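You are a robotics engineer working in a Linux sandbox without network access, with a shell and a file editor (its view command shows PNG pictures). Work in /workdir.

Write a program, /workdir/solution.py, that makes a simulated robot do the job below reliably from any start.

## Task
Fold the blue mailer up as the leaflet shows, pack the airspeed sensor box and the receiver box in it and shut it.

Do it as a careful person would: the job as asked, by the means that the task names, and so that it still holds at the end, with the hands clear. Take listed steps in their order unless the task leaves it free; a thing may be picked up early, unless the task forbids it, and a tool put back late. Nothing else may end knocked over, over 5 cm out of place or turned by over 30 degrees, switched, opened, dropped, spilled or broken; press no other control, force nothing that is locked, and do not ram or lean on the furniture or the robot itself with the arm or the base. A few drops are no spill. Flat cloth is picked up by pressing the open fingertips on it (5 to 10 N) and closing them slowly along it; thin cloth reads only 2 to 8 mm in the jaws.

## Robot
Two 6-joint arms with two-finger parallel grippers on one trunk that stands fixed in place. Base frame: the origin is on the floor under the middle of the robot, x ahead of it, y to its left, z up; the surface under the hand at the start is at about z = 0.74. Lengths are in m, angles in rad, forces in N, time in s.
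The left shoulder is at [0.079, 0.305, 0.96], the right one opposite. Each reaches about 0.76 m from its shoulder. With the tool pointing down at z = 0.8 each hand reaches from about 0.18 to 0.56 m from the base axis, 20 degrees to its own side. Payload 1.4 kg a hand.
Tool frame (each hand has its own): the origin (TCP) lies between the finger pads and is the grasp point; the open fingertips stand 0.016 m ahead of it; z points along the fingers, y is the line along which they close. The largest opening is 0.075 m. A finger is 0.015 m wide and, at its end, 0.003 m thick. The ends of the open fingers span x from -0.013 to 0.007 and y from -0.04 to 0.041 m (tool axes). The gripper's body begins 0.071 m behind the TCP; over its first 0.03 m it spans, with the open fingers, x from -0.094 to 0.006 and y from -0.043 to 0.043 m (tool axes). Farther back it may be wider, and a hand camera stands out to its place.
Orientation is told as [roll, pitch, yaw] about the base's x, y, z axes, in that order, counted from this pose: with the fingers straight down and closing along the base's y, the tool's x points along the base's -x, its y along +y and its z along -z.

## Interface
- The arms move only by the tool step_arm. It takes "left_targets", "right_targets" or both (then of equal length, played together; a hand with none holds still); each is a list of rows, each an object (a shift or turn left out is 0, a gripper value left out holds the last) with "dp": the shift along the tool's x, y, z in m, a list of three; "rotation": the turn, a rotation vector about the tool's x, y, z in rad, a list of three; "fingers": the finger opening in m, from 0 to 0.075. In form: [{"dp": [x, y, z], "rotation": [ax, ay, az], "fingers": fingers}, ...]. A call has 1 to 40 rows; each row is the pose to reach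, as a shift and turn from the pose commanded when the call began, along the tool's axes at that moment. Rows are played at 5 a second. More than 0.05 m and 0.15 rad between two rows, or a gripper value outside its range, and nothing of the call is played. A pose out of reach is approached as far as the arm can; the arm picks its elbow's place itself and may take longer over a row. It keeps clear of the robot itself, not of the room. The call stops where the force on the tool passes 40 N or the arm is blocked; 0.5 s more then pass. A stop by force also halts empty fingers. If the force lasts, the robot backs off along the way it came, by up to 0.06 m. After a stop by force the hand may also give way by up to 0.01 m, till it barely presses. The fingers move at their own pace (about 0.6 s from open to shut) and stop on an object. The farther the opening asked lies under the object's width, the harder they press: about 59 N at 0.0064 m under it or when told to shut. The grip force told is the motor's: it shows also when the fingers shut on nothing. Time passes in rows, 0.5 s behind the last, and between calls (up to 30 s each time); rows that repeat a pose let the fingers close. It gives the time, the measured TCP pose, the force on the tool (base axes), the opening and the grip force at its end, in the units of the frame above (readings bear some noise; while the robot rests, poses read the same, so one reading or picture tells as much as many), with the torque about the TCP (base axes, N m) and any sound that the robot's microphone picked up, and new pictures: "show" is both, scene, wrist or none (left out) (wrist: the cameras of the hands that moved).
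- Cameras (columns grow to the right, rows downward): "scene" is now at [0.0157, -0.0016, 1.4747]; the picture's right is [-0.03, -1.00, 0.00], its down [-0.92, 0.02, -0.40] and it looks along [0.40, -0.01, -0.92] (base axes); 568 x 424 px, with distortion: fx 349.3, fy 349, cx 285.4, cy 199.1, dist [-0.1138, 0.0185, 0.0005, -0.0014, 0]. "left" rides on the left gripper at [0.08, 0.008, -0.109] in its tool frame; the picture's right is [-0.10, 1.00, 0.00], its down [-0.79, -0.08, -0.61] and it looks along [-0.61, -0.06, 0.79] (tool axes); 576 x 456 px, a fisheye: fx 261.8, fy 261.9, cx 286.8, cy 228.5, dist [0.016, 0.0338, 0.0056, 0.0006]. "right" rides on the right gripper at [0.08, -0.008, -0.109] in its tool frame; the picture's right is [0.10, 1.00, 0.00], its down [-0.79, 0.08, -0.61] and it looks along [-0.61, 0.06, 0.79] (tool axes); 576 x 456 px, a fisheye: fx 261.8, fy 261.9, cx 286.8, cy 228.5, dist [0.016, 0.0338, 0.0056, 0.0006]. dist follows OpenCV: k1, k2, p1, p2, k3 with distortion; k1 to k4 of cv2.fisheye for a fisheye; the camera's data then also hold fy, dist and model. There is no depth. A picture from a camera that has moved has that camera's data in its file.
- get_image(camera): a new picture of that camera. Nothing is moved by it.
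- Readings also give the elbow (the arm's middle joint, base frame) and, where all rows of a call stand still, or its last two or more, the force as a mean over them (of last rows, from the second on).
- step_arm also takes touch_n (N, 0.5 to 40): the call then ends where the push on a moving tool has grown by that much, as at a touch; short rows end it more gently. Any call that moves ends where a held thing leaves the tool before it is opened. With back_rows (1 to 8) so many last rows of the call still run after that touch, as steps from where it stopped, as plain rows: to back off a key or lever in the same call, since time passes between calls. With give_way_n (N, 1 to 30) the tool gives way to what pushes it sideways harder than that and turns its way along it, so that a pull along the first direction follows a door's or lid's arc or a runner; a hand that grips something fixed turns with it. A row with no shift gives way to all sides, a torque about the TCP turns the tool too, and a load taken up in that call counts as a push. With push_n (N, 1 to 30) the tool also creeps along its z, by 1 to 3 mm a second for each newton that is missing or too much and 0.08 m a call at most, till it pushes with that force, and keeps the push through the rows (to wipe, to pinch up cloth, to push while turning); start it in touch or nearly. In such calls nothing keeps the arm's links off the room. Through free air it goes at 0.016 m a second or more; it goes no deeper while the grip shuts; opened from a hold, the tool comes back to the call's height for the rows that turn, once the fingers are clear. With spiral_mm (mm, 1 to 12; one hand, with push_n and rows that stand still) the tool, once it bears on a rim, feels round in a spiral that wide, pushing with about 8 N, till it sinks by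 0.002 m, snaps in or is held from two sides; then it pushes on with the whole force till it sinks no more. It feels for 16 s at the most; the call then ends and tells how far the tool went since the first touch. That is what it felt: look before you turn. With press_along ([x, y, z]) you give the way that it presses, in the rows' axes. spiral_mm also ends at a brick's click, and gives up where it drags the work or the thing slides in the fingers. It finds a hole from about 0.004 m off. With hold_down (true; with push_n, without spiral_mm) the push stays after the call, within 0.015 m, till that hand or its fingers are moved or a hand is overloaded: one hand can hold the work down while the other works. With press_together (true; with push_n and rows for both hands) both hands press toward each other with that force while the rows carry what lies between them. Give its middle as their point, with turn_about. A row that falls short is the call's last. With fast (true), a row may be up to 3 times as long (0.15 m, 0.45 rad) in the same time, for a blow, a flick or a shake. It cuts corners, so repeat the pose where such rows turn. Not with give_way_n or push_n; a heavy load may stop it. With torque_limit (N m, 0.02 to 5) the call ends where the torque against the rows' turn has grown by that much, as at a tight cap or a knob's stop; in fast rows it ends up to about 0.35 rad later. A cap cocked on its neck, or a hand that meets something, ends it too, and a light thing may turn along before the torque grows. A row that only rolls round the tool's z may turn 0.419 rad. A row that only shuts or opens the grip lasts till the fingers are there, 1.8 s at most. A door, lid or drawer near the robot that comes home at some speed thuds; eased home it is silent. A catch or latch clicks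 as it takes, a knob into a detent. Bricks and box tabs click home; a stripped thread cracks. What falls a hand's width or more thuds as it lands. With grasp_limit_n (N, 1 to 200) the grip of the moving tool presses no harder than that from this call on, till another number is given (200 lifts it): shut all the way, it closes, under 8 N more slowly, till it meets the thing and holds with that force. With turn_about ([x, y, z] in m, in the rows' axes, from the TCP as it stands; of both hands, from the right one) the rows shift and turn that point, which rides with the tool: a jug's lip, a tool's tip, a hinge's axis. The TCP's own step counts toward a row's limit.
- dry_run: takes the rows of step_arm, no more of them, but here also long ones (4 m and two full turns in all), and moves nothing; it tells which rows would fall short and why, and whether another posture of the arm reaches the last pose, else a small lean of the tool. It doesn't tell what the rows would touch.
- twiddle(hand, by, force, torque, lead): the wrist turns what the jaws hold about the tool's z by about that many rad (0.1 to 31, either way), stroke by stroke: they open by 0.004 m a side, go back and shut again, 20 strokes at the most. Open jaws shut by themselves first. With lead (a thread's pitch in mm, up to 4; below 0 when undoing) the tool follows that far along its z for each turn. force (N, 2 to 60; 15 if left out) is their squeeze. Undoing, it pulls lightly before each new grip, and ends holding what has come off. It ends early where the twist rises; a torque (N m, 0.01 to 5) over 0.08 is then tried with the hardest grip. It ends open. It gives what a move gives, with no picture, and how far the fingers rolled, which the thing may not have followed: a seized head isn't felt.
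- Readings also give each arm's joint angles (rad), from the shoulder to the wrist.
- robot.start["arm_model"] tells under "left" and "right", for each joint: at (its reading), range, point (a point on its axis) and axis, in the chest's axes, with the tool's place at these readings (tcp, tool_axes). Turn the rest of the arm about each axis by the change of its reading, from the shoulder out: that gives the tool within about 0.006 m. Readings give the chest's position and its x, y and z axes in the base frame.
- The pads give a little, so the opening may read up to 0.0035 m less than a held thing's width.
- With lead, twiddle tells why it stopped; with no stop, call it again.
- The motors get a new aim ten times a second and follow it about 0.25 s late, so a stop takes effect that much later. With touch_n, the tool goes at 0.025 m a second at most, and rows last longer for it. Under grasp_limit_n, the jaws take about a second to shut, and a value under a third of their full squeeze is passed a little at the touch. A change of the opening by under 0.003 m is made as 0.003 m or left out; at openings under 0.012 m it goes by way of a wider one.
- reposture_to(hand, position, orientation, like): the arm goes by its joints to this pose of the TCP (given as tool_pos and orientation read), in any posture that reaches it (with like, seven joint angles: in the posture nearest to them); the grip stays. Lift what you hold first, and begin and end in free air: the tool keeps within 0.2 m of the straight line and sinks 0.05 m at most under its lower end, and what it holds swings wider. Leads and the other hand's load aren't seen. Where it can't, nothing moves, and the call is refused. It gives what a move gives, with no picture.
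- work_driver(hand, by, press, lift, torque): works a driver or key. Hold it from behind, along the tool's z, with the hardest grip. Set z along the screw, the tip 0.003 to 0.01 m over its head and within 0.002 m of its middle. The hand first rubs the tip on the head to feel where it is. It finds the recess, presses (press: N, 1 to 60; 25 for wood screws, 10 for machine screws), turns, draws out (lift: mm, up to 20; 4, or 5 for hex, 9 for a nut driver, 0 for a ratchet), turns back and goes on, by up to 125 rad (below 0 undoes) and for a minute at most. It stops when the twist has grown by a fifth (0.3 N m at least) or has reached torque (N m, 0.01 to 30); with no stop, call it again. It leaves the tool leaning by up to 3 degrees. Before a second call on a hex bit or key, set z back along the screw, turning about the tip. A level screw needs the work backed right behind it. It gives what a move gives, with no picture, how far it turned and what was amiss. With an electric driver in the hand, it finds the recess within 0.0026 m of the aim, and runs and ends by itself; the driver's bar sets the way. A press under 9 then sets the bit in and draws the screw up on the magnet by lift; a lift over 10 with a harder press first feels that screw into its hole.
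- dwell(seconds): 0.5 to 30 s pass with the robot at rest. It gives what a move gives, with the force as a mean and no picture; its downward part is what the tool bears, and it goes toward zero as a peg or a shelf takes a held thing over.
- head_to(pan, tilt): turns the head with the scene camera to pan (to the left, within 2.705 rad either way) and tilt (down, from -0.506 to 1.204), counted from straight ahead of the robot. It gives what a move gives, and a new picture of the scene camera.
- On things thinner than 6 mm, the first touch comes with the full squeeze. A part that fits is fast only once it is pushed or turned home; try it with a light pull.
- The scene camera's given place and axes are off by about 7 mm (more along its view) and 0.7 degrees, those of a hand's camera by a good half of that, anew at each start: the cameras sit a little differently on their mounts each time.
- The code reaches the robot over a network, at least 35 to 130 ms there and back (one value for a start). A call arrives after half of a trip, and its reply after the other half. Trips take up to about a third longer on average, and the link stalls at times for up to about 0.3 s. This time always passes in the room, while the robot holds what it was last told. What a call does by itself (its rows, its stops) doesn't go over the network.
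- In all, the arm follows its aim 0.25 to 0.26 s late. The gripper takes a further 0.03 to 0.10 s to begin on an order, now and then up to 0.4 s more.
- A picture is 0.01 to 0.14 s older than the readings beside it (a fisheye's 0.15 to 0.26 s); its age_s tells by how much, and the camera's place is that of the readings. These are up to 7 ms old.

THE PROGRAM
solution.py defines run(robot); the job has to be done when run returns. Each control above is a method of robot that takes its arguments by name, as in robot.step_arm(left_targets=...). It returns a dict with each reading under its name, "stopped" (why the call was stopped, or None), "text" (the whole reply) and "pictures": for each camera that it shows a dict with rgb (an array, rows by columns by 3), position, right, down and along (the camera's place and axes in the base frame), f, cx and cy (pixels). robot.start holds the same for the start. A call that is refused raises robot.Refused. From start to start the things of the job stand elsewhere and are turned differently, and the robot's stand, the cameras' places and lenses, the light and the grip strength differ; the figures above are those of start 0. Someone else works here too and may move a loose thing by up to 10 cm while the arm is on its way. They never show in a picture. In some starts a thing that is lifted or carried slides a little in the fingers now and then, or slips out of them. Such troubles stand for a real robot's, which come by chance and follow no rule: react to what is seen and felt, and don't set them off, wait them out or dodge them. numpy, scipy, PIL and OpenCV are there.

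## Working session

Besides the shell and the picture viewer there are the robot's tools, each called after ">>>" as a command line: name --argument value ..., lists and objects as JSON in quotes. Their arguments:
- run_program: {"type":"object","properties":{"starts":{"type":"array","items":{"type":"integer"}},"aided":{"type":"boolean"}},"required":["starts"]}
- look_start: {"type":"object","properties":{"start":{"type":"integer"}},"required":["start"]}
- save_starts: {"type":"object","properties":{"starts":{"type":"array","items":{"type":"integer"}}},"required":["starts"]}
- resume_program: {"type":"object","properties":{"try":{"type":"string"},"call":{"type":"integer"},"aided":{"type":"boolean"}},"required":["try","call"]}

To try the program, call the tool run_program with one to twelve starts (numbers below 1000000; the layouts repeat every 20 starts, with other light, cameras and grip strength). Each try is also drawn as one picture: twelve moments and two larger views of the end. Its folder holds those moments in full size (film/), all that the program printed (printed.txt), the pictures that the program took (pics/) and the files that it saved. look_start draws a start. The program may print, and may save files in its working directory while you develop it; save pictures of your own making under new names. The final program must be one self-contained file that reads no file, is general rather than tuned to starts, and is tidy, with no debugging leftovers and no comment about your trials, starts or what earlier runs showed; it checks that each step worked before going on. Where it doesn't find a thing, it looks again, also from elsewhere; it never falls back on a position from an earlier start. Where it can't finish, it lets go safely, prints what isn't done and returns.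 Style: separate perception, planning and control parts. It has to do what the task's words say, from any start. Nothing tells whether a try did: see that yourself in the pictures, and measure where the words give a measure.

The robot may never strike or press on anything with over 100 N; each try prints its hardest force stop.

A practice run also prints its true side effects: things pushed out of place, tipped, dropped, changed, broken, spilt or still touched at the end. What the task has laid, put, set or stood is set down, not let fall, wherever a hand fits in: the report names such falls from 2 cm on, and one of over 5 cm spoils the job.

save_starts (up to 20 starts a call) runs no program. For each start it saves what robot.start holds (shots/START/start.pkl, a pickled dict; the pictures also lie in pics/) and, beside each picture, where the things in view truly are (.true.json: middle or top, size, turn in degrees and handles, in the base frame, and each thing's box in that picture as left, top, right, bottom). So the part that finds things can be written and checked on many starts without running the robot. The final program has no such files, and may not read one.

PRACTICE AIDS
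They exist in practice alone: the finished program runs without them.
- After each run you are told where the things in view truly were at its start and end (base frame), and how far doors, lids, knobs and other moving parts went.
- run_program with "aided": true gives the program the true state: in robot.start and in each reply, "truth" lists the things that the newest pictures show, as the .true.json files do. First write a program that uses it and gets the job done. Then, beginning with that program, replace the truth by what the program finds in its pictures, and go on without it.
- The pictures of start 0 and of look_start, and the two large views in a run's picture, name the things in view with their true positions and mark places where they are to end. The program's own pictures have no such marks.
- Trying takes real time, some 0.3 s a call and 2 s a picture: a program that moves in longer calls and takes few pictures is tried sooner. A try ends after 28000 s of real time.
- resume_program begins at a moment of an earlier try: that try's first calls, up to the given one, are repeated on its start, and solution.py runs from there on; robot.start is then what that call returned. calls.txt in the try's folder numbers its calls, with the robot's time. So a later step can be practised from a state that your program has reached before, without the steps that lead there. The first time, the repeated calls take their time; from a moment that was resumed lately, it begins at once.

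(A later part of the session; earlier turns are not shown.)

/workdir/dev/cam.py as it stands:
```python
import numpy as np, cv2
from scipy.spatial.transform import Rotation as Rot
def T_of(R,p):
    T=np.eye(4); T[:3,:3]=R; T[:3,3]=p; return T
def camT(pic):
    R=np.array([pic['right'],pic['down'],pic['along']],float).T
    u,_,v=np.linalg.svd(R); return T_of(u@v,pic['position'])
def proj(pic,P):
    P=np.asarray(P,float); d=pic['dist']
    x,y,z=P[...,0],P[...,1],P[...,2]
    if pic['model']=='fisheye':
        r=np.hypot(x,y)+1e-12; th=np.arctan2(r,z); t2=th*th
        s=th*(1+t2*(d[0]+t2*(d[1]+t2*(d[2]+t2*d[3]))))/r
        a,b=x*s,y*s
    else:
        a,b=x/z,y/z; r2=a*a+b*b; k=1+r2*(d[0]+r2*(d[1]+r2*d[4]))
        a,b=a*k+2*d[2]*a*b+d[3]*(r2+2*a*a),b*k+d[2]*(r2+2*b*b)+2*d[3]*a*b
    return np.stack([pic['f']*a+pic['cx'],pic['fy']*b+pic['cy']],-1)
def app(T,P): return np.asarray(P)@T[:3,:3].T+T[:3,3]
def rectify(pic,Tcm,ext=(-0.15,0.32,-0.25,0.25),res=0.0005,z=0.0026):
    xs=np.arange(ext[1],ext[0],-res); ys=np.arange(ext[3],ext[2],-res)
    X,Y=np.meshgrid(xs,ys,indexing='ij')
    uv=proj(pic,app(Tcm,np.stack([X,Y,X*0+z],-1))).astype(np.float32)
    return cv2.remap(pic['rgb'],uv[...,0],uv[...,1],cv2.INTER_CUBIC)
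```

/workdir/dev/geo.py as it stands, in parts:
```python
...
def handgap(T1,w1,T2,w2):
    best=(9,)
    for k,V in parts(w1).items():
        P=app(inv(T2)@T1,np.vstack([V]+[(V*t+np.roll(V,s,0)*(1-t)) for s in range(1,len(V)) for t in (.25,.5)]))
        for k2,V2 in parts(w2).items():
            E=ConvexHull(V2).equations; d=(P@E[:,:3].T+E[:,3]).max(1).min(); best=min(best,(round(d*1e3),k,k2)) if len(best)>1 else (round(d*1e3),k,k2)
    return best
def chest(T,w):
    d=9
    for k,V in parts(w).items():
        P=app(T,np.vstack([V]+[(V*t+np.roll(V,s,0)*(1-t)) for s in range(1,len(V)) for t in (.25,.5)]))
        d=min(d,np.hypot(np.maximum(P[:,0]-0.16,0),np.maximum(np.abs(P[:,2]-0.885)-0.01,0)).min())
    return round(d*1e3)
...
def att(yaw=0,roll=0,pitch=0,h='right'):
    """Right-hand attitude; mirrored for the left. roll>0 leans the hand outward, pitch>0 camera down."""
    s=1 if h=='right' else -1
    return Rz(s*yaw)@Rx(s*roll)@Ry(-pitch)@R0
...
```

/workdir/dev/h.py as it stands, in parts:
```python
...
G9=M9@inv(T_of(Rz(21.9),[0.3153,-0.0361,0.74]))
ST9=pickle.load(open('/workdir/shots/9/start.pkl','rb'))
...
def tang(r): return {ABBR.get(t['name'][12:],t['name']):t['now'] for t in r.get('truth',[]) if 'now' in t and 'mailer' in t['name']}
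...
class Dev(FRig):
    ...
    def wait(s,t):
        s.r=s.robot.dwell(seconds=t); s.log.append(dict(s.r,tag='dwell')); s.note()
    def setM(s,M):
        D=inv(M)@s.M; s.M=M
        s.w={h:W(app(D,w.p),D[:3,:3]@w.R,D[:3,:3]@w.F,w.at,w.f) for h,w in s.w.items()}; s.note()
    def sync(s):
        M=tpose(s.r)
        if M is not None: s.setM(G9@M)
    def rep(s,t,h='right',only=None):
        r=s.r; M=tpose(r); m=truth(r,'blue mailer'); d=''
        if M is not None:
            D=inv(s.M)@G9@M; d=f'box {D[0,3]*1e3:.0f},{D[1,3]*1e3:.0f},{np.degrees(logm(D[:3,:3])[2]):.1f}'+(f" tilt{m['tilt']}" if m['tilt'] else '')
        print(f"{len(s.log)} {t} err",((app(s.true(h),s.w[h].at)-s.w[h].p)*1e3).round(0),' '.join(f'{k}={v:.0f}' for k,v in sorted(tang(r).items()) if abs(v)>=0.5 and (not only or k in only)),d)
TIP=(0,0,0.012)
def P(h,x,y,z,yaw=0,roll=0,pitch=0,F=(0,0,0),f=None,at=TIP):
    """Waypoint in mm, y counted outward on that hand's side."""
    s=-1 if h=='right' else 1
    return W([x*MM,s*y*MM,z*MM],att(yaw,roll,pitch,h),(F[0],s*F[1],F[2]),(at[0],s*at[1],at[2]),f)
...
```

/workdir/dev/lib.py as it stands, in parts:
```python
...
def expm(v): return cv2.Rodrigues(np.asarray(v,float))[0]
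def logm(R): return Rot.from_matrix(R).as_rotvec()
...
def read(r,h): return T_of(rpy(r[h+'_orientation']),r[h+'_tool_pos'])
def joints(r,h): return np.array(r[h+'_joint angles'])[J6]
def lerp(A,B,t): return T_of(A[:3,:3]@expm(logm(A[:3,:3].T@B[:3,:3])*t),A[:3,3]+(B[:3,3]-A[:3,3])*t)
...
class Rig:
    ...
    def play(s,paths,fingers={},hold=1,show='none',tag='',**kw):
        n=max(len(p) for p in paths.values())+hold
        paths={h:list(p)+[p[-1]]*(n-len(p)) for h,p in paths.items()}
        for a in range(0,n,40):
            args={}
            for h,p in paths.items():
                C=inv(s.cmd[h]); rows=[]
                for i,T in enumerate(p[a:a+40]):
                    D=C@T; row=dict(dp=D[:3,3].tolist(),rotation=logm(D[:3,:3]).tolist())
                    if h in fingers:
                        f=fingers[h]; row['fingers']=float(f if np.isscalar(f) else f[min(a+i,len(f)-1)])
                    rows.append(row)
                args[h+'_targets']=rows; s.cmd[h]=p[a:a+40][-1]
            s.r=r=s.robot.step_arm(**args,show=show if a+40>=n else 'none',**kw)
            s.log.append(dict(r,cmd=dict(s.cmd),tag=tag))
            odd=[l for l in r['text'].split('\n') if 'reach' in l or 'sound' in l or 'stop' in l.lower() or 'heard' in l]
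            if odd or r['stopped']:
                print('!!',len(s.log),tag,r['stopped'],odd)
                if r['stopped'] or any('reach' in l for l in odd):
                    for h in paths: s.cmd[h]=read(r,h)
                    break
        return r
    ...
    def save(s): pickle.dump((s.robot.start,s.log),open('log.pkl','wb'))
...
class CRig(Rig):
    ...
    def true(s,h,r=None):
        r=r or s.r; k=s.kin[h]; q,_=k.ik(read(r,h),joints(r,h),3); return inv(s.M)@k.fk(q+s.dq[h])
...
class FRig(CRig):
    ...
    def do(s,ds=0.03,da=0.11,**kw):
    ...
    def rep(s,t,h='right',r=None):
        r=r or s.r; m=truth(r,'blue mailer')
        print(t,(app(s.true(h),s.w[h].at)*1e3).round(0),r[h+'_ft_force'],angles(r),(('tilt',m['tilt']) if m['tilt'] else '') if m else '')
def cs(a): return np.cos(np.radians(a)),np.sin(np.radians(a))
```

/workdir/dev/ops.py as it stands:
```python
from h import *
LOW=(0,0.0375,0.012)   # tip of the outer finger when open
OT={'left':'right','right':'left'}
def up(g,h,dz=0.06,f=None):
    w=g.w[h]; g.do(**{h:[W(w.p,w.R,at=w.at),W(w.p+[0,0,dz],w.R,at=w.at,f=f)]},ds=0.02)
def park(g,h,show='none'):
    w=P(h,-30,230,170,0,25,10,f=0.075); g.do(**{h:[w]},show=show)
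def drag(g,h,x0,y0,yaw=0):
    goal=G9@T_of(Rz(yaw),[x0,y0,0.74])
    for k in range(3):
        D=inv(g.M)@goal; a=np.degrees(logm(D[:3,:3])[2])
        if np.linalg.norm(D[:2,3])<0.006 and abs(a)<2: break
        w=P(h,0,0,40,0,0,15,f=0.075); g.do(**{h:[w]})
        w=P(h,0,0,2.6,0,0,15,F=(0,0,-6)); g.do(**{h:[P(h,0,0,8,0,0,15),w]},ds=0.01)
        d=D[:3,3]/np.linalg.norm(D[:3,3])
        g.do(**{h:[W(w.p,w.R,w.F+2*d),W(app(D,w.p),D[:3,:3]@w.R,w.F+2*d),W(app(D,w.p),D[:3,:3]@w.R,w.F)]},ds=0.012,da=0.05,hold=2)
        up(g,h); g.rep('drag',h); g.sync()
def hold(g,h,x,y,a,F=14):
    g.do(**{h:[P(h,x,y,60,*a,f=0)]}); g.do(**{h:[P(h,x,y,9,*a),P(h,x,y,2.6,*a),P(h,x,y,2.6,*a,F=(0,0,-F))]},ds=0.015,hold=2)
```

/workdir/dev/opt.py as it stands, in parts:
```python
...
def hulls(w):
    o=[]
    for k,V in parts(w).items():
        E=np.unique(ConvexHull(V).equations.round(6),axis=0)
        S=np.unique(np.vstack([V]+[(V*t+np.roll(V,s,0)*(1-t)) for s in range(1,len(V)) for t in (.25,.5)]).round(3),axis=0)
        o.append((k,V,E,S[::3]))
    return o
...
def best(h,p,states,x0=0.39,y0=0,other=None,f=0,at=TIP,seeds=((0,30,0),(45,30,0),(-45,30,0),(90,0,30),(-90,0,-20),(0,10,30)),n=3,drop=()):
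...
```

>>> run_program --starts '[9]'

```text
start 9: the program ran to its end; ended at 20 s after 241 calls; force stops 0; side effects: none; picture: runs/018_start9/film.png
truly, at the start (base frame, m): blue mailer middle [0.315, -0.036, 0.741], turned -68.0 degrees; airspeed sensor box middle [0.467, 0.218, 0.749], turned -48.0 degrees; blue mailer inside top [0.319, -0.035, 0.743], turned -68.0 degrees; receiver box middle [0.572, -0.236, 0.749], turned -75.0 degrees; carbon tube middle [0.367, 0.462, 0.759], turned 0.0 degrees; spruce stringer middle [0.367, 0.422, 0.758], turned 0.0 degrees; leading edge strip middle [0.367, 0.375, 0.765], turned 0.0 degrees; battery pack middle [0.357, -0.465, 0.75], turned -86.0 degrees; strip holder middle [0.367, 0.38, 0.75], turned -90.0 degrees; trailing edge strip middle [0.367, 0.312, 0.76], turned 0.0 degrees; clamp bar middle [0.337, -0.615, 0.746], turned -90.0 degrees; autopilot middle [0.462, -0.465, 0.748], turned -180.0 degrees; satellite antenna middle [0.552, -0.465, 0.773], turned -90.0 degrees; peg strip middle [0.337, -0.765, 0.749], turned -90.0 degrees; blue mailer right inner wall middle [0.387, -0.217, 0.741], turned to 0.0 degrees (shut 90.0, open 0.0); antenna holder middle [0.552, -0.465, 0.75], turned -90.0 degrees
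truly, at the end (base frame, m): blue mailer middle [0.315, -0.036, 0.741], turned -68.0 degrees; airspeed sensor box middle [0.467, 0.218, 0.749], turned -48.0 degrees; blue mailer inside top [0.319, -0.035, 0.743], turned -68.0 degrees; receiver box middle [0.572, -0.236, 0.749], turned -75.0 degrees; blue mailer right inner wall middle [0.387, -0.217, 0.741], turned to 0.0 degrees (shut 90.0, open 0.0); blue mailer right wall top middle [0.375, -0.185, 0.741], turned to 0.0 degrees (shut 90.0, open 0.0); blue mailer right outer wall middle [0.362, -0.152, 0.741], turned to -0.0 degrees (shut 90.0, open 0.0); blue mailer right front ear middle [0.278, -0.175, 0.741], turned to -0.0 degrees (shut 90.0, open 0.0); blue mailer right back ear middle [0.439, -0.111, 0.741], turned to 0.0 degrees (shut 90.0, open 0.0); battery pack middle [0.357, -0.465, 0.75], turned -86.0 degrees; autopilot middle [0.462, -0.465, 0.748], turned -180.0 degrees; satellite antenna middle [0.552, -0.465, 0.773], turned -90.0 degrees; carbon tube middle [0.367, 0.462, 0.759], turned 0.0 degrees; spruce stringer middle [0.367, 0.422, 0.758], turned 0.0 degrees; leading edge strip middle [0.367, 0.375, 0.765], turned 0.0 degrees; blue mailer right lid wing middle [0.517, -0.069, 0.741], turned to 0.0 degrees (shut 90.0, open 0.0)
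truly, parts that move: blue mailer right inner wall turns from 90 (shut) to 0 (open) degrees: 0 at the start, 0 to 0 on the way, 0 at the end; blue mailer right wall top turns from 90 (shut) to 0 (open) degrees: 0 at the start, 0 to 0 on the way, 0 at the end; blue mailer right outer wall turns from 90 (shut) to 0 (open) degrees: -0 at the start, -0 to -0 on the way, -0 at the end; blue mailer right front ear turns from 90 (shut) to 0 (open) degrees: -0 at the start, -0 to -0 on the way, -0 at the end; blue mailer right back ear turns from 90 (shut) to 0 (open) degrees: 0 at the start, 0 to 0 on the way, 0 at the end; blue mailer right lid wing turns from 90 (shut) to 0 (open) degrees: 0 at the start, 0 to 0 on the way, 0 at the end
right hand would fall short: row 39, 40 (row 39: the arm would meet the robot's body; short by 0.007 m and 0.0 rad; no clear posture reaches the last pose from here; it does with the tool turned by [0.367, 0.367, -0.07] rad about the base axes)
right hand would fall short: row 1 (row 1: joint 4 at its end (1 is at the shoulder); short by 0.01 m and 0.035 rad; another posture of the arm reaches the last pose)
right hand would fall short: row 33, 34, 35, 36, 37, 38, 39, 40 (row 33: the arm would meet the robot's body; short by 0.004 m and 0.0 rad; no clear posture reaches the last pose from here)
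every row is in reach
every row is in reach
every row is in reach
```

```bash
cd /workdir; cat > tmp/t1.py <<'E'
import sys,re; sys.path.insert(0,'dev')
from opt import *
D=pickle.load(open('runs/018_start9/dry.pkl','rb')); o=[];hh=[]
for d in D:
    m=re.search(r"\(row (\d+): ([^;]*);",d[-1])
    if d[0]=='body':
        if not m or 'body' not in m[2]: continue
        T=d[1][int(m[1])-1]; best=(9,)
        for k,V,E,S in hulls(0.075):
            Pb=app(T,np.vstack([V,S])); dd=np.hypot(np.maximum(Pb[:,0]-0.16,0),np.maximum(np.abs(Pb[:,2]-0.885)-0.01,0)); i=dd.argmin(); best=min(best,(dd[i],k,tuple(Pb[i].round(3))))
        o.append((best[1],round(best[0]*1e3),best[2][0],best[2][2],tuple(app(T,[.08,0,-.109]).round(3)[[0,2]])))
    else:
        i=int(m[1])-1 if m else 39
        hh.append((m[2][:40] if m else 'ok',handgap(d[1][i],0.075,d[2][i],0.075),i))
for k in sorted(o,key=lambda t:(t[0],t[3]))[::2]: print(*k[:4],*k[4],end=' | ')
print()
from collections import defaultdict
G=defaultdict(list)
for k,gp,i in hh: G[k].append(f'{gp[0]}:{gp[1]}/{gp[2]}')
for k,v in G.items(): print(k,len(v),' '.join(sorted(v,key=lambda s:-int(s.split(':')[0]))[:40]) if 'joint' not in k else '')
E
python tmp/t1.py
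```

```text
body 34 0.193 0.869 0.212 0.841 | body 0 0.15 0.877 0.064 0.899 | body 0 0.143 0.882 0.063 0.883 | body 0 0.155 0.886 0.08 0.908 | body 0 0.153 0.892 0.113 0.943 | body 0 0.148 0.893 0.077 0.905 | cam 11 0.162 0.864 0.18 0.83 | cam 9 0.165 0.868 0.186 0.835 | cam 4 0.16 0.871 0.178 0.836 | cam 4 0.163 0.872 0.182 0.843 | cam 1 0.161 0.874 0.183 0.848 | cam 0 0.155 0.877 0.172 0.87 | cam 2 0.162 0.879 0.189 0.873 | cam 0 0.138 0.88 0.172 0.871 | cam 0 0.158 0.883 0.182 0.864 | cam 0 0.123 0.884 0.158 0.87 | cam 0 0.157 0.886 0.189 0.881 | cam 0 0.157 0.887 0.179 0.862 | cam 0 0.08 0.887 0.119 0.888 | cam 0 0.154 0.888 0.178 0.903 | cam 0 0.128 0.889 0.162 0.874 | cam 0 0.079 0.89 0.1 0.909 | cam 0 0.14 0.892 0.123 0.878 | cam 0 0.157 0.892 0.173 0.862 | cam 0 0.116 0.893 0.116 0.896 | cam 0 0.139 0.894 0.168 0.898 | cam 0 0.158 0.895 0.152 0.872 | fin+ 12 0.172 0.874 0.21 0.901 | fin+ 0 0.152 0.879 0.21 0.905 | fin+ 5 0.165 0.883 0.232 0.885 | fin+ 0 0.16 0.885 0.208 0.954 | fin+ 0 0.155 0.888 0.199 0.922 | fin+ 0 0.157 0.889 0.212 0.925 | fin+ 0 0.16 0.893 0.158 0.972 | fin+ 0 0.155 0.894 0.252 0.875 | fin- 0 0.146 0.892 0.099 0.924 | motor 0 0.125 0.886 0.222 0.779 | root+ 14 0.164 0.862 0.239 0.848 | root+ 19 0.176 0.865 0.21 0.829 | root+ 16 0.175 0.872 0.23 0.896 | root+ 5 0.165 0.887 0.236 0.83 | root- 0 0.157 0.89 0.103 0.929 | stalk 30 0.187 0.862 0.19 0.812 | stalk 10 0.162 0.865 0.187 0.838 | stalk 7 0.164 0.869 0.187 0.84 | stalk 3 0.163 0.879 0.185 0.852 | 
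ok 70 2:root-/root+ 0:body/root+ -3:body/fin+ -3:root-/fin- -5:body/root- -6:root-/body -8:stalk/root+ -8:body/root+ -8:cam/root+ -8:motor/root+ -9:root-/root- -10:motor/root- -10:stalk/body -10:motor/root+ -11:motor/body -11:root-/body -12:body/body -12:motor/cam -12:stalk/body -12:motor/body -12:body/body -12:body/body -13:motor/body -13:motor/body -13:motor/body -14:stalk/body -14:stalk/body -14:motor/body -14:body/body -14:body/body -14:body/body -14:body/body -14:body/body -14:motor/body -14:body/body -14:root-/body -14:root+/body -15:cam/body -15:motor/body -15:root-/body
the arm would meet the other arm 32 26:stalk/cam 19:body/root+ 2:root-/body 1:body/root- 0:motor/root+ -2:root-/tip+ -2:root-/fin+ -3:motor/body -3:body/body -4:body/root+ -4:root-/root+ -4:body/root+ -5:root-/body -6:body/fin+ -6:fin-/fin- -6:stalk/root+ -6:body/fin+ -7:root-/fin- -9:motor/root- -9:body/root+ -9:body/root+ -10:stalk/cam -10:root-/root+ -11:body/body -12:body/body -12:root-/body -13:motor/body -13:root+/body -13:motor/body -14:body/body -15:root-/body -15:root-/body
joint 4 at its end (1 is at the shoulder 16 
the arm can't take that pose from this p 2 -15:root-/body -27:motor/motor
```

```bash
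cd /workdir; sed -i 's/np.maximum(P\[:,0\]-0.16,0),np.maximum(np.abs(P\[:,2\]-0.885)-0.01,0)/np.maximum(P[:,0]-0.17,0),np.maximum(np.abs(P[:,2]-0.868)-0.028,0)/' dev/geo.py; sed -i 's/np.maximum(Pb\[:,0\]-0.16,0),np.maximum(np.abs(Pb\[:,2\]-0.885)-0.01,0)/np.maximum(Pb[:,0]-0.17,0),np.maximum(np.abs(Pb[:,2]-0.868)-0.028,0)/' dev/opt.py
python - <<'E'
s=open('dev/ops.py').read()
s=s.replace("def drag(g,h,x0,y0,yaw=0):","def drag(g,h,x0,y0,yaw=0,x=80,a=(0,0,0)):").replace("P(h,0,0,40,0,0,15,f=0.075)","P(h,x,0,40,*a,f=0.075)").replace("P(h,0,0,2.6,0,0,15,F","P(h,x,0,2.6,*a,F").replace("P(h,0,0,8,0,0,15)","P(h,x,0,8,*a)")
open('dev/ops.py','w').write(s)
s=open('dev/lib.py').read()
s=s.replace("""                    for h in paths: s.cmd[h]=read(r,h)
                    break""","""                    raise RuntimeError('stopped')""")
open('dev/lib.py','w').write(s)
E
cat > solution.py <<'E'
import sys; sys.path.insert(0,'/workdir/dev')
from ops import *
def run(robot):
    g=Dev(robot); h='right'
    park(g,'right')
    drag(g,'left',0.29,-0.02); up(g,'left')
    hold(g,'left',0,50,(90,-12,33)); g.rep('hold','left')
    g.do(right=[P(h,88,160,40,0,12,f=0.075,at=LOW)],show='both')
    Q=lambda y,z,F=(0,0,0):P(h,88,y,z,0,12,F=F,at=LOW)
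    g.do(right=[Q(150,4),Q(150,0,(0,0,-1)),Q(141,0,(0,-3,-1))],ds=0.008); g.rep('touch')
    g.do(right=[Q(141,8,(0,-3,0))],ds=0.004); g.rep('8')
    g.do(right=[Q(139,16,(0,-2,0))],ds=0.004); g.rep('16')
    g.do(right=[Q(155,16)]); g.rep('off')
    Q=lambda y,z,r,F=(0,0,0):P(h,100,y,z,0,r,F=F,f=0)
    g.do(right=[Q(160,15,50)],hold=3)
    g.do(right=[Q(152,4,50),Q(150,1,50,(0,0,-0.5)),Q(132,1,50,(0,-1,0))],ds=0.008); g.rep('under')
    g.do(right=[Q(115,6,55,(0,-1,0)),Q(104,10,60,(0,-1,0))],ds=0.008); g.rep('in')
    def arc(th,y,r,p,F=1.5):
        c,s=cs(th); return P(h,56.4+45*c+5*s,y,45*s-3*c+1,0,r,p,F=(-F*s,0,F*c))
    for a in ((20,102,65,0),(30,100,70,0),(45,88,72,0),(60,80,70,-4),(80,80,68,-8),(105,80,60,-8)):
        g.do(right=[arc(*a)],ds=0.008,show='scene' if a[0] in (30,60,105) else 'none'); g.rep(a[0])
    g.do(right=[arc(80,80,68,-8,0),arc(55,80,70,0,0),arc(30,90,70,0,0),P(h,100,170,25,0,60)],ds=0.015,show='scene'); g.rep('free')
    g.save()
E
```

```text
(no output)
```

>>> run_program --starts '[9]' --aided true

```text
start 9: the program crashed; ended at 3 s after 1 calls; force stops 0; side effects: none; picture: runs/019_start9/film.png
truly, at the start (base frame, m): blue mailer middle [0.315, -0.036, 0.741], turned -68.0 degrees; airspeed sensor box middle [0.467, 0.218, 0.749], turned -48.0 degrees; blue mailer inside top [0.319, -0.035, 0.743], turned -68.0 degrees; receiver box middle [0.572, -0.236, 0.749], turned -75.0 degrees; carbon tube middle [0.367, 0.462, 0.759], turned 0.0 degrees; spruce stringer middle [0.367, 0.422, 0.758], turned 0.0 degrees; leading edge strip middle [0.367, 0.375, 0.765], turned 0.0 degrees; battery pack middle [0.357, -0.465, 0.75], turned -86.0 degrees; strip holder middle [0.367, 0.38, 0.75], turned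 -90.0 degrees; trailing edge strip middle [0.367, 0.312, 0.76], turned 0.0 degrees; clamp bar middle [0.337, -0.615, 0.746], turned -90.0 degrees; autopilot middle [0.462, -0.465, 0.748], turned -180.0 degrees; satellite antenna middle [0.552, -0.465, 0.773], turned -90.0 degrees; peg strip middle [0.337, -0.765, 0.749], turned -90.0 degrees; blue mailer right inner wall middle [0.387, -0.217, 0.741], turned to 0.0 degrees (shut 90.0, open 0.0); antenna holder middle [0.552, -0.465, 0.75], turned -90.0 degrees
truly, at the end (base frame, m): blue mailer middle [0.315, -0.036, 0.741], turned -68.0 degrees; airspeed sensor box middle [0.467, 0.218, 0.749], turned -48.0 degrees; blue mailer inside top [0.319, -0.035, 0.743], turned -68.0 degrees; receiver box middle [0.572, -0.236, 0.749], turned -75.0 degrees; blue mailer right inner wall middle [0.387, -0.217, 0.741], turned to 0.0 degrees (shut 90.0, open 0.0); blue mailer right wall top middle [0.375, -0.185, 0.741], turned to 0.0 degrees (shut 90.0, open 0.0); blue mailer right outer wall middle [0.362, -0.152, 0.741], turned to -0.0 degrees (shut 90.0, open 0.0); blue mailer right front ear middle [0.278, -0.175, 0.741], turned to -0.0 degrees (shut 90.0, open 0.0); blue mailer right back ear middle [0.439, -0.111, 0.741], turned to 0.0 degrees (shut 90.0, open 0.0); battery pack middle [0.357, -0.465, 0.75], turned -86.0 degrees; carbon tube middle [0.367, 0.462, 0.759], turned 0.0 degrees; spruce stringer middle [0.367, 0.422, 0.758], turned 0.0 degrees; autopilot middle [0.462, -0.465, 0.748], turned -180.0 degrees; leading edge strip middle [0.367, 0.375, 0.765], turned 0.0 degrees; strip holder middle [0.367, 0.38, 0.75], turned -90.0 degrees; satellite antenna middle [0.552, -0.465, 0.773], turned -90.0 degrees
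truly, parts that move: blue mailer right inner wall turns from 90 (shut) to 0 (open) degrees: 0 at the start, 0 to 0 on the way, 0 at the end; blue mailer right wall top turns from 90 (shut) to 0 (open) degrees: 0 at the start, 0 to 0 on the way, 0 at the end; blue mailer right outer wall turns from 90 (shut) to 0 (open) degrees: -0 at the start, -0 to -0 on the way, -0 at the end; blue mailer right front ear turns from 90 (shut) to 0 (open) degrees: -0 at the start, -0 to -0 on the way, -0 at the end; blue mailer right back ear turns from 90 (shut) to 0 (open) degrees: 0 at the start, 0 to 0 on the way, 0 at the end
Traceback (most recent call last):
  File "solution.py", line 6, in run
    drag(g,'left',0.29,-0.02); up(g,'left')
    ~~~~^^^^^^^^^^^^^^^^^^^^^
  File "/workdir/dev/ops.py", line 13, in drag
    w=P(h,x,0,40,*a,f=0.075); g.do(**{h:[w]})
TypeError: Value after * must be an iterable, not numpy.float64
```

```bash
cd /workdir; sed -i 's/a=np.degrees(logm(D\[:3,:3\])\[2\])/ang=np.degrees(logm(D[:3,:3])[2])/; s/abs(a)<2: break/abs(ang)<2: break/' dev/ops.py
cat > dev/mock.py <<'E'
# local pre-check of solution.py: python dev/mock.py [run call]
import sys,os,runpy,io,contextlib; sys.path.insert(0,'/workdir/dev')
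from h import *
import h as H
class Mock:
    Refused=RuntimeError
    def __init__(s,st):
        s.start=st; s.r=dict(st); s.cmd={h:read(st,h) for h in HANDS}; s.q={h:joints(st,h) for h in HANDS}; s.n=0; s.f={h:st[h+'_gripper_width'] for h in HANDS}
    def step_arm(s,show=None,**kw):
        s.n+=1; worst=(99,); gap=(99,); path={}
        for h in HANDS:
            C=s.cmd[h]; prev=C; path[h]=[]
            for row in kw.get(h+'_targets',[]):
                T=C@T_of(expm(row['rotation']),row['dp']); D=inv(prev)@T; prev=T; s.f[h]=row.get('fingers',s.f[h])
                assert np.linalg.norm(D[:3,3])<0.05 and np.linalg.norm(logm(D[:3,:3]))<0.15,'row too long'
                s.q[h],e=KIN[h].ik(T,s.q[h]); path[h].append((T,s.f[h]))
            for T,f in path[h][::-3]: worst=min(worst,(chest(T,f),h))
            s.cmd[h]=prev; s.r[h+'_tool_pos']=list(prev[:3,3]); s.r[h+'_orientation']=list(Rot.from_matrix(prev[:3,:3]@R0.T).as_euler('xyz')); s.r[h+'_joint angles']=list(np.insert(s.q[h],2,0))
        n=max(map(len,path.values()))
        for i in range(n-1,-1,-4):
            a,b=[path[h][i] if path[h] else (s.cmd[h],s.f[h]) for h in HANDS]
            if np.linalg.norm(a[0][:3,3]-b[0][:3,3])<0.25: gap=min(gap,handgap(*a,*b))
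        if worst[0]<8 or gap[0]<12: print('WARN call',s.n,'chest',worst,'hands',gap,file=sys.stderr)
        s.r=dict(s.r,time=s.r['time']+0.2*n+0.5,text='',stopped=None); return s.r
    def dwell(s,seconds): s.n+=1; s.r=dict(s.r,time=s.r['time']+seconds); return s.r
st=ST9
if len(sys.argv)>2:
    d=glob.glob(f'/workdir/runs/{sys.argv[1]}*')[0]; st=pickle.load(open(d+'/log.pkl','rb'))[1][int(sys.argv[2])-1]
else: st=dict(st,truth=pickle.load(open('/workdir/runs/016_start9/log.pkl','rb'))[0]['truth'])
os.chdir('/workdir/tmp'); m=Mock(st)
if len(sys.argv)>2 and 'cmd' in st: m.cmd=dict(st['cmd'])
import ops
H.Dev.sync=lambda s:s.setM(getattr(s,'want',s.M))
with contextlib.redirect_stdout(io.StringIO()): runpy.run_path('/workdir/solution.py')['run'](m)
print('mock ok',m.n,'calls',round(m.r['time']-st['time']),'s')
E
sed -i 's/    goal=G9@T_of(Rz(yaw),\[x0,y0,0.74\])/    goal=g.want=G9@T_of(Rz(yaw),[x0,y0,0.74])/' dev/ops.py
sed -i "s/s.log.append(dict(s.r,tag='dwell'))/s.log.append(dict(s.r,tag='dwell',cmd=dict(s.cmd)))/" dev/h.py
time python dev/mock.py
```

```text
mock ok 23 calls 46 s
real	0m0.842s
user	0m0.968s
sys	0m0.059s
```

>>> run_program --starts '[9]' --aided true

```text
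start 9: the program crashed; ended at 59 s after 28 calls; force stops 0; side effects: spares is still touched; picture: runs/020_start9/film.png
truly, at the start (base frame, m): blue mailer middle [0.315, -0.036, 0.741], turned -68.0 degrees; airspeed sensor box middle [0.467, 0.218, 0.749], turned -48.0 degrees; blue mailer inside top [0.319, -0.035, 0.743], turned -68.0 degrees; receiver box middle [0.572, -0.236, 0.749], turned -75.0 degrees; carbon tube middle [0.367, 0.462, 0.759], turned 0.0 degrees; spruce stringer middle [0.367, 0.422, 0.758], turned 0.0 degrees; leading edge strip middle [0.367, 0.375, 0.765], turned 0.0 degrees; battery pack middle [0.357, -0.465, 0.75], turned -86.0 degrees; strip holder middle [0.367, 0.38, 0.75], turned -90.0 degrees; trailing edge strip middle [0.367, 0.312, 0.76], turned 0.0 degrees; clamp bar middle [0.337, -0.615, 0.746], turned -90.0 degrees; autopilot middle [0.462, -0.465, 0.748], turned -180.0 degrees; satellite antenna middle [0.552, -0.465, 0.773], turned -90.0 degrees; peg strip middle [0.337, -0.765, 0.749], turned -90.0 degrees; blue mailer right inner wall middle [0.387, -0.217, 0.741], turned to 0.0 degrees (shut 90.0, open 0.0); antenna holder middle [0.552, -0.465, 0.75], turned -90.0 degrees
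truly, at the end (base frame, m): blue mailer middle [0.303, -0.037, 0.741], turned -66.0 degrees; airspeed sensor box middle [0.467, 0.218, 0.749], turned -48.0 degrees; blue mailer inside top [0.306, -0.036, 0.743], turned -66.0 degrees; receiver box middle [0.571, -0.235, 0.749], turned -75.0 degrees; blue mailer right back ear middle [0.429, -0.107, 0.742], turned to 0.7 degrees (shut 90.0, open 0.0); blue mailer left outer wall middle [0.251, 0.077, 0.742], turned to 0.0 degrees (shut 90.0, open 0.0); blue mailer right outer wall middle [0.354, -0.151, 0.742], turned to 0.0 degrees (shut 90.0, open 0.0); blue mailer right wall top middle [0.368, -0.183, 0.742], turned to -0.0 degrees (shut 90.0, open 0.0); blue mailer left wall top middle [0.237, 0.109, 0.742], turned to -0.0 degrees (shut 90.0, open 0.0); blue mailer left back ear middle [0.335, 0.103, 0.742], turned to 0.0 degrees (shut 90.0, open 0.0); blue mailer left front ear middle [0.176, 0.032, 0.742], turned to 0.0 degrees (shut 90.0, open 0.0); blue mailer back wall middle [0.383, -0.001, 0.742], turned to 0.0 degrees (shut 90.0, open 0.0); blue mailer front wall middle [0.223, -0.073, 0.742], turned to 0.0 degrees (shut 90.0, open 0.0); blue mailer right inner wall middle [0.382, -0.214, 0.742], turned to -0.0 degrees (shut 90.0, open 0.0); blue mailer right lid wing middle [0.505, -0.062, 0.742], turned to 0.0 degrees (shut 90.0, open 0.0); blue mailer left inner wall middle [0.223, 0.14, 0.742], turned to -0.0 degrees (shut 90.0, open 0.0)
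truly, parts that move: blue mailer right inner wall turns from 90 (shut) to 0 (open) degrees: 0 at the start, 0 to 0 on the way, -0 at the end; blue mailer right wall top turns from 90 (shut) to 0 (open) degrees: 0 at the start, 0 to 0 on the way, -0 at the end; blue mailer right outer wall turns from 90 (shut) to 0 (open) degrees: -0 at the start, -0 to -0 on the way, 0 at the end; blue mailer right front ear turns from 90 (shut) to 0 (open) degrees: -0 at the start, -0 to -0 on the way, -0 at the end; blue mailer right back ear turns from 90 (shut) to 0 (open) degrees: 0 at the start, 0 to 2.6 on the way, 0.7 at the end; blue mailer back wall turns from 90 (shut) to 0 (open) degrees: -0 at the start, -0 to -0 on the way, 0 at the end; blue mailer lid turns from 90 (shut) to 0 (open) degrees: -0 at the start, -0 to -0 on the way, -0 at the end; blue mailer left back ear turns from 90 (shut) to 0 (open) degrees: 0 at the start, 0 to 0 on the way, 0 at the end
5 drag err [ 1.  2. -6.]  box -18,2,-2.9
9 drag err [ 2.  3. -3.]  box -2,0,-0.3
13 drag err [ 0.  2. -3.]  box -1,-0,-0.3
16 hold err [-2. -0.  4.]  box 1,-1,0.3
18 touch err [-1.  2.  1.]  box 1,-1,0.3
19 8 err [-0.  2. -5.] rBE=3 box 1,-1,0.3
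20 16 err [-2.  7. -3.]  box 1,-1,0.3
21 off err [-1.  2. -1.]  box 1,-1,0.3
23 under err [ 1. -9. -0.]  box 1,-1,0.2
24 in err [  7. -25.  -8.] rBE=1 box 7,2,5.3
25 20 err [-1. -1.  6.] rBE=1 box 8,2,5.9
26 30 err [-1.  2.  5.] rBE=1 box 8,2,5.9
27 45 err [-1. -1.  1.] rBE=1 box 8,2,5.9
28 60 err [-5.  0.  1.] rBE=1 box 8,2,5.9
Traceback (most recent call last):
  File "solution.py", line 21, in run
    g.do(right=[arc(*a)],ds=0.008,show='scene' if a[0] in (30,60,105) else 'none'); g.rep(a[0])
    ~~~~^^^^^^^^^^^^^^^^^^^^^^^^^^^^^^^^^^^^^^^^^^^^^^^^^^^^^^^^^^^^^^^^^^^^^^^^^^
  File "/workdir/dev/h.py", line 33, in do
    r=super().do(**kw); s.note(); return r
  File "/workdir/dev/lib.py", line 149, in do
    if e>1e-3 or k.margin(qc)<0.01: raise RuntimeError(f'unreachable {h} {q} {w.p}')
                                    ^^^^^^^^^^^^^^^^^^^^^^^^^^^^^^^^^^^^^^^^^^^^^^^^
RuntimeError: unreachable right [ 0.1825  1.3141  0.9902  1.4842  0.4835 -0.6501] [ 0.0691 -0.08    0.0448]
```

```bash
cd /workdir; python - <<'E'
s=open('dev/ops.py').read()
a=s.index('def drag'); b=s.index('def hold')
s=s[:a]+'''def drag(g,x0,y0,yaw=0,pt=(165,110),N=6,tries=3):
    goal=g.want=G9@T_of(Rz(yaw),[x0,y0,0.74])
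    for k in range(tries):
        D=inv(g.M)@goal; ang=np.degrees(logm(D[:3,:3])[2])
        if np.linalg.norm(D[:2,3])<0.007 and abs(ang)<2: break
        ws={}; n=int(abs(ang)/8)+1
        for h in HANDS:
            p=P(h,*pt,2.6).p; ps=[app(lerp(np.eye(4),D,i/n),p) for i in range(n+1)]
            def A(p): return g.M[:3,:3].T@att(0,8,np.interp(app(g.M,p)[0],[0.3,0.6],[0,25]),h)
            d=ps[-1]-p; d*=0.4*N/(np.linalg.norm(d)+0.002); F=np.array([0,0,-N])
            ws[h]=[[W(p+[0,0,0.05],A(p),f=0)],[W(p+[0,0,0.006],A(p)),W(p,A(p),F)],[W(q,A(q),F+d) for q in ps],[W(ps[-1],A(ps[-1]),F),W(ps[-1],A(ps[-1])),W(ps[-1]+[0,0,0.05],A(ps[-1]))]]
        for i,ds in enumerate((0.03,0.012,0.01,0.02)): g.do(**{h:ws[h][i] for h in HANDS},ds=ds,hold=2)
        g.rep('drag'); g.sync()
'''+s[b:]
open('dev/ops.py','w').write(s)
s=open('dev/h.py').read()
s=s.replace("f'{k}={v:.0f}' for k,v in sorted(tang(r).items()) if abs(v)>=0.5","f'{k}={v:.{int(abs(v)<10)}f}' for k,v in sorted(tang(r).items()) if abs(v)>=0.25")
open('dev/h.py','w').write(s)
E
cat > solution.py <<'E'
import sys; sys.path.insert(0,'/workdir/dev')
from ops import *
def run(robot):
    g=Dev(robot); h='right'
    try:
        drag(g,0.30,-0.02); park(g,'right'); up(g,'left')
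        hold(g,'left',0,50,(90,-12,33)); g.rep('hold','left')
        g.do(right=[P(h,88,160,40,0,12,f=0.075,at=LOW)],show='both')
        for x,e,roll,F,dz in ((88,141.6,20,3,14),(88,141.6,20,3,14),(88,141.6,20,3,20),(186,136,10,3,14),(186,136,10,3,14),(186,136,25,3,20)):
            Q=lambda y,z,F=(0,0,0):P(h,x,y,z,0,roll,F=F,at=LOW)
            g.do(right=[Q(e+12,20)])
            g.do(right=[Q(e+8,4),Q(e+8,0,(0,0,-1.5)),Q(e,0,(0,-F,-1.5))],ds=0.006); g.rep('touch')
            g.do(right=[Q(e,dz,(0,-F,1))],ds=0.03); g.rep(' lift')
            g.do(right=[Q(e+15,dz+5)]); g.rep('  off')
    finally: g.save()
E
python dev/mock.py
```

```text
mock ok 33 calls 55 s
```

>>> run_program --starts '[9]' --aided true

```text
start 9: the program ran to its end; ended at 73 s after 41 calls; force stops 0; side effects: spares is still touched; picture: runs/021_start9/film.png
truly, at the start (base frame, m): blue mailer middle [0.315, -0.036, 0.741], turned -68.0 degrees; airspeed sensor box middle [0.467, 0.218, 0.749], turned -48.0 degrees; blue mailer inside top [0.319, -0.035, 0.743], turned -68.0 degrees; receiver box middle [0.572, -0.236, 0.749], turned -75.0 degrees; carbon tube middle [0.367, 0.462, 0.759], turned 0.0 degrees; spruce stringer middle [0.367, 0.422, 0.758], turned 0.0 degrees; leading edge strip middle [0.367, 0.375, 0.765], turned 0.0 degrees; battery pack middle [0.357, -0.465, 0.75], turned -86.0 degrees; strip holder middle [0.367, 0.38, 0.75], turned -90.0 degrees; trailing edge strip middle [0.367, 0.312, 0.76], turned 0.0 degrees; clamp bar middle [0.337, -0.615, 0.746], turned -90.0 degrees; autopilot middle [0.462, -0.465, 0.748], turned -180.0 degrees; satellite antenna middle [0.552, -0.465, 0.773], turned -90.0 degrees; peg strip middle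 [0.337, -0.765, 0.749], turned -90.0 degrees; blue mailer right inner wall middle [0.387, -0.217, 0.741], turned to 0.0 degrees (shut 90.0, open 0.0); antenna holder middle [0.552, -0.465, 0.75], turned -90.0 degrees
truly, at the end (base frame, m): blue mailer middle [0.308, -0.03, 0.741], turned -85.0 degrees; airspeed sensor box middle [0.467, 0.218, 0.749], turned -48.0 degrees; blue mailer inside top [0.311, -0.03, 0.743], turned -85.0 degrees; receiver box middle [0.572, -0.236, 0.749], turned -75.0 degrees; blue mailer right lid wing middle [0.491, -0.119, 0.742], turned to 0.7 degrees (shut 90.0, open 0.0); blue mailer left outer wall middle [0.296, 0.094, 0.742], turned to 0.0 degrees (shut 90.0, open 0.0); blue mailer left wall top middle [0.292, 0.129, 0.742], turned to -0.0 degrees (shut 90.0, open 0.0); blue mailer left back ear middle [0.383, 0.092, 0.742], turned to 0.0 degrees (shut 90.0, open 0.0); blue mailer back wall middle [0.395, -0.022, 0.742], turned to 0.0 degrees (shut 90.0, open 0.0); blue mailer left front ear middle [0.21, 0.076, 0.742], turned to 0.0 degrees (shut 90.0, open 0.0); blue mailer front wall middle [0.22, -0.039, 0.742], turned to 0.0 degrees (shut 90.0, open 0.0); blue mailer right back ear middle [0.405, -0.137, 0.742], turned to 0.0 degrees (shut 90.0, open 0.0); blue mailer lid middle [0.481, -0.014, 0.742], turned to -0.0 degrees (shut 90.0, open 0.0); blue mailer left inner wall middle [0.289, 0.163, 0.742], turned to -0.0 degrees (shut 90.0, open 0.0); blue mailer tuck flap middle [0.564, -0.006, 0.742], turned to 0.0 degrees (shut 90.0, open 0.0); blue mailer left lid wing middle [0.472, 0.091, 0.742], turned to 0.0 degrees (shut 90.0, open 0.0)
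truly, parts that move: blue mailer right inner wall turns from 90 (shut) to 0 (open) degrees: 0 at the start, 0 to 0 on the way, -0 at the end; blue mailer left lid wing turns from 90 (shut) to 0 (open) degrees: 0 at the start, 0 to 0 on the way, 0 at the end; blue mailer right lid wing turns from 90 (shut) to 0 (open) degrees: 0 at the start, 0 to 6.2 on the way, 0.7 at the end; blue mailer right back ear turns from 90 (shut) to 0 (open) degrees: 0 at the start, 0 to 0.1 on the way, 0 at the end; blue mailer left back ear turns from 90 (shut) to 0 (open) degrees: 0 at the start, 0 to 0 on the way, 0 at the end; blue mailer lid turns from 90 (shut) to 0 (open) degrees: -0 at the start, -0 to 0.7 on the way, -0 at the end; blue mailer back wall turns from 90 (shut) to 0 (open) degrees: -0 at the start, -0 to 2.8 on the way, 0 at the end; blue mailer tuck flap turns from 90 (shut) to 0 (open) degrees: -0 at the start, -0 to -0 on the way, 0 at the end
4 drag err [-2. -0. -5.]  box -5,6,-14.8
8 drag err [-1. -1. -2.]  box -2,3,-1.3
12 drag err [-0. -1. -3.]  box -1,1,-0.9
16 hold err [-0. -1.  3.]  box 1,-1,0.3
19 touch err [2. 1. 1.]  box 1,-1,0.3
20  lift err [ 1.  6. -1.]  box 1,-1,0.3
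21   off err [-2.  1. -4.]  box 1,-1,0.3
23 touch err [-0.  1.  1.]  box 1,-1,0.3
24  lift err [-1. 10.  2.]  box 1,-1,0.4
25   off err [-2.  2. -2.]  box 1,-1,0.4
27 touch err [-1.  1.  1.]  box 1,-2,0.4
28  lift err [-0.  8. -1.]  box 1,-2,0.4
29   off err [ 0.  1. -3.]  box 1,-2,0.4
31 touch err [-0.  5.  1.]  box 1,-1,0.4
32  lift err [ 1. 11.  1.] rW=0.9 box 1,-1,0.4
33   off err [-3.  1. -4.] rW=0.9 box 1,-1,0.4
35 touch err [-1.  5.  1.] rW=0.9 box 1,-1,0.4
36  lift err [-0.  5. -1.] B=2.8 L=0.7 rW=6.2 box 1,-1,0.4
37   off err [-1. -1. -1.] rW=0.5 box 1,-2,0.4
39 touch err [-0.  5.  1.]  box 1,-1,0.4
40  lift err [-1. 11. -1.] rW=0.7 box 1,-1,0.4
41   off err [-2.  1. -3.] rW=0.7 box 2,-1,0.5
```

```bash
cd /workdir; sed -i 's/-s.w\[h\].p)\*1e3).round(0)/-s.w[h].p)*1e3).round(1)/' dev/h.py
cat > solution.py <<'E'
import sys; sys.path.insert(0,'/workdir/dev')
from ops import *
def run(robot):
    g=Dev(robot); h='right'
    try:
        for x,e,roll,F,dz in ((88,141.6,10,3,14),(88,141.6,10,3,14),(88,141.6,20,3,14),(0,223.6,10,3,14),(0,223.6,20,3,14)):
            Q=lambda y,z,F=(0,0,0):P(h,x,y,z,0,roll,F=F,at=LOW)
            g.do(right=[Q(e+12,20)]); o=[]
            for Fz in (1.5,3,6):
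                g.do(right=[Q(e+8,0,(0,0,-Fz))],ds=0.006); o.append(round(app(g.true(h),g.w[h].at)[2]*1e3,1))
            g.do(right=[Q(e+8,0,(0,0,-3)),Q(e,0,(0,-F-1,-3)),Q(e,0,(0,-F,-1.5))],ds=0.006,show='wrist'); g.rep(f'touch {o}')
            g.do(right=[Q(e,dz,(0,-F,1))],ds=0.03); g.rep(' lift')
            g.do(right=[Q(e+15,dz+5)]); g.rep('  off')
        park(g,'right'); up(g,'left',0.02); h='left'
        for a,N,ds in (((90,0,20),6,0.002),((90,0,20),6,0.02),((90,0,20),12,0.005),((90,0,0),6,0.005),((90,0,40),6,0.005)):
            g.sync(); s=1 if g.M[1,3]<-0.02 else -1
            g.do(left=[P(h,10,0,10,*a),P(h,10,0,2.6,*a,F=(0,0,-N))],ds=0.02)
            g.do(left=[P(h,10,30*s,2.6,*a,F=(0,0.4*N*s,-N))],ds=ds,hold=2); g.rep(f'drag{30*s} {a} {N} {ds}',h); up(g,h,0.02)
    finally: g.save()
E
python dev/mock.py 021 17
```

```text
mock ok 52 calls 77 s
```

>>> resume_program --try "021_start9" --call 17 --aided true

```text
start 9: the program crashed; ended at 41 s after 0 calls; force stops 0; side effects: spares is still touched; picture: runs/022_start9/film.png
truly, at the start (base frame, m): blue mailer middle [0.315, -0.036, 0.741], turned -68.0 degrees; airspeed sensor box middle [0.467, 0.218, 0.749], turned -48.0 degrees; blue mailer inside top [0.319, -0.035, 0.743], turned -68.0 degrees; receiver box middle [0.572, -0.236, 0.749], turned -75.0 degrees; carbon tube middle [0.367, 0.462, 0.759], turned 0.0 degrees; spruce stringer middle [0.367, 0.422, 0.758], turned 0.0 degrees; leading edge strip middle [0.367, 0.375, 0.765], turned 0.0 degrees; battery pack middle [0.357, -0.465, 0.75], turned -86.0 degrees; strip holder middle [0.367, 0.38, 0.75], turned -90.0 degrees; trailing edge strip middle [0.367, 0.312, 0.76], turned 0.0 degrees; clamp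 bar middle [0.337, -0.615, 0.746], turned -90.0 degrees; autopilot middle [0.462, -0.465, 0.748], turned -180.0 degrees; satellite antenna middle [0.552, -0.465, 0.773], turned -90.0 degrees; peg strip middle [0.337, -0.765, 0.749], turned -90.0 degrees; blue mailer right inner wall middle [0.387, -0.217, 0.741], turned to 0.0 degrees (shut 90.0, open 0.0); antenna holder middle [0.552, -0.465, 0.75], turned -90.0 degrees
truly, at the end (base frame, m): blue mailer middle [0.307, -0.03, 0.741], turned -85.0 degrees; airspeed sensor box middle [0.467, 0.218, 0.749], turned -48.0 degrees; blue mailer inside top [0.311, -0.03, 0.743], turned -85.0 degrees; receiver box middle [0.572, -0.236, 0.749], turned -75.0 degrees; blue mailer right back ear middle [0.404, -0.137, 0.742], turned to 0.0 degrees (shut 90.0, open 0.0); blue mailer left outer wall middle [0.296, 0.094, 0.742], turned to 0.0 degrees (shut 90.0, open 0.0); blue mailer left wall top middle [0.293, 0.129, 0.742], turned to -0.0 degrees (shut 90.0, open 0.0); blue mailer left back ear middle [0.383, 0.092, 0.742], turned to 0.0 degrees (shut 90.0, open 0.0); blue mailer back wall middle [0.395, -0.022, 0.741], turned to -0.0 degrees (shut 90.0, open 0.0); blue mailer left front ear middle [0.21, 0.076, 0.742], turned to 0.0 degrees (shut 90.0, open 0.0); blue mailer front wall middle [0.22, -0.038, 0.742], turned to 0.0 degrees (shut 90.0, open 0.0); blue mailer right outer wall middle [0.318, -0.155, 0.742], turned to 0.0 degrees (shut 90.0, open 0.0); blue mailer right lid wing middle [0.491, -0.119, 0.742], turned to 0.0 degrees (shut 90.0, open 0.0); blue mailer right wall top middle [0.322, -0.19, 0.742], turned to -0.0 degrees (shut 90.0, open 0.0); blue mailer right inner wall middle [0.325, -0.224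, 0.742], turned to -0.0 degrees (shut 90.0, open 0.0); blue mailer left inner wall middle [0.29, 0.163, 0.742], turned to -0.0 degrees (shut 90.0, open 0.0)
truly, parts that move: blue mailer right inner wall turns from 90 (shut) to 0 (open) degrees: 0 at the start, 0 to 0 on the way, -0 at the end; blue mailer left lid wing turns from 90 (shut) to 0 (open) degrees: 0 at the start, 0 to 0 on the way, 0 at the end; blue mailer right lid wing turns from 90 (shut) to 0 (open) degrees: 0 at the start, 0 to 0 on the way, 0 at the end; blue mailer right back ear turns from 90 (shut) to 0 (open) degrees: 0 at the start, 0 to 0 on the way, 0 at the end; blue mailer left back ear turns from 90 (shut) to 0 (open) degrees: 0 at the start, 0 to 0 on the way, 0 at the end; blue mailer lid turns from 90 (shut) to 0 (open) degrees: -0 at the start, -0 to -0 on the way, 0 at the end; blue mailer back wall turns from 90 (shut) to 0 (open) degrees: -0 at the start, -0 to -0 on the way, -0 at the end; blue mailer tuck flap turns from 90 (shut) to 0 (open) degrees: -0 at the start, -0 to -0 on the way, 0 at the end
Traceback (most recent call last):
  File "solution.py", line 4, in run
    g=Dev(robot); h='right'
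  File "/workdir/dev/h.py", line 28, in __init__
    else: raise RuntimeError('no state')
          ^^^^^^^^^^^^^^^^^^^^^^^^^^^^^^
RuntimeError: no state
```

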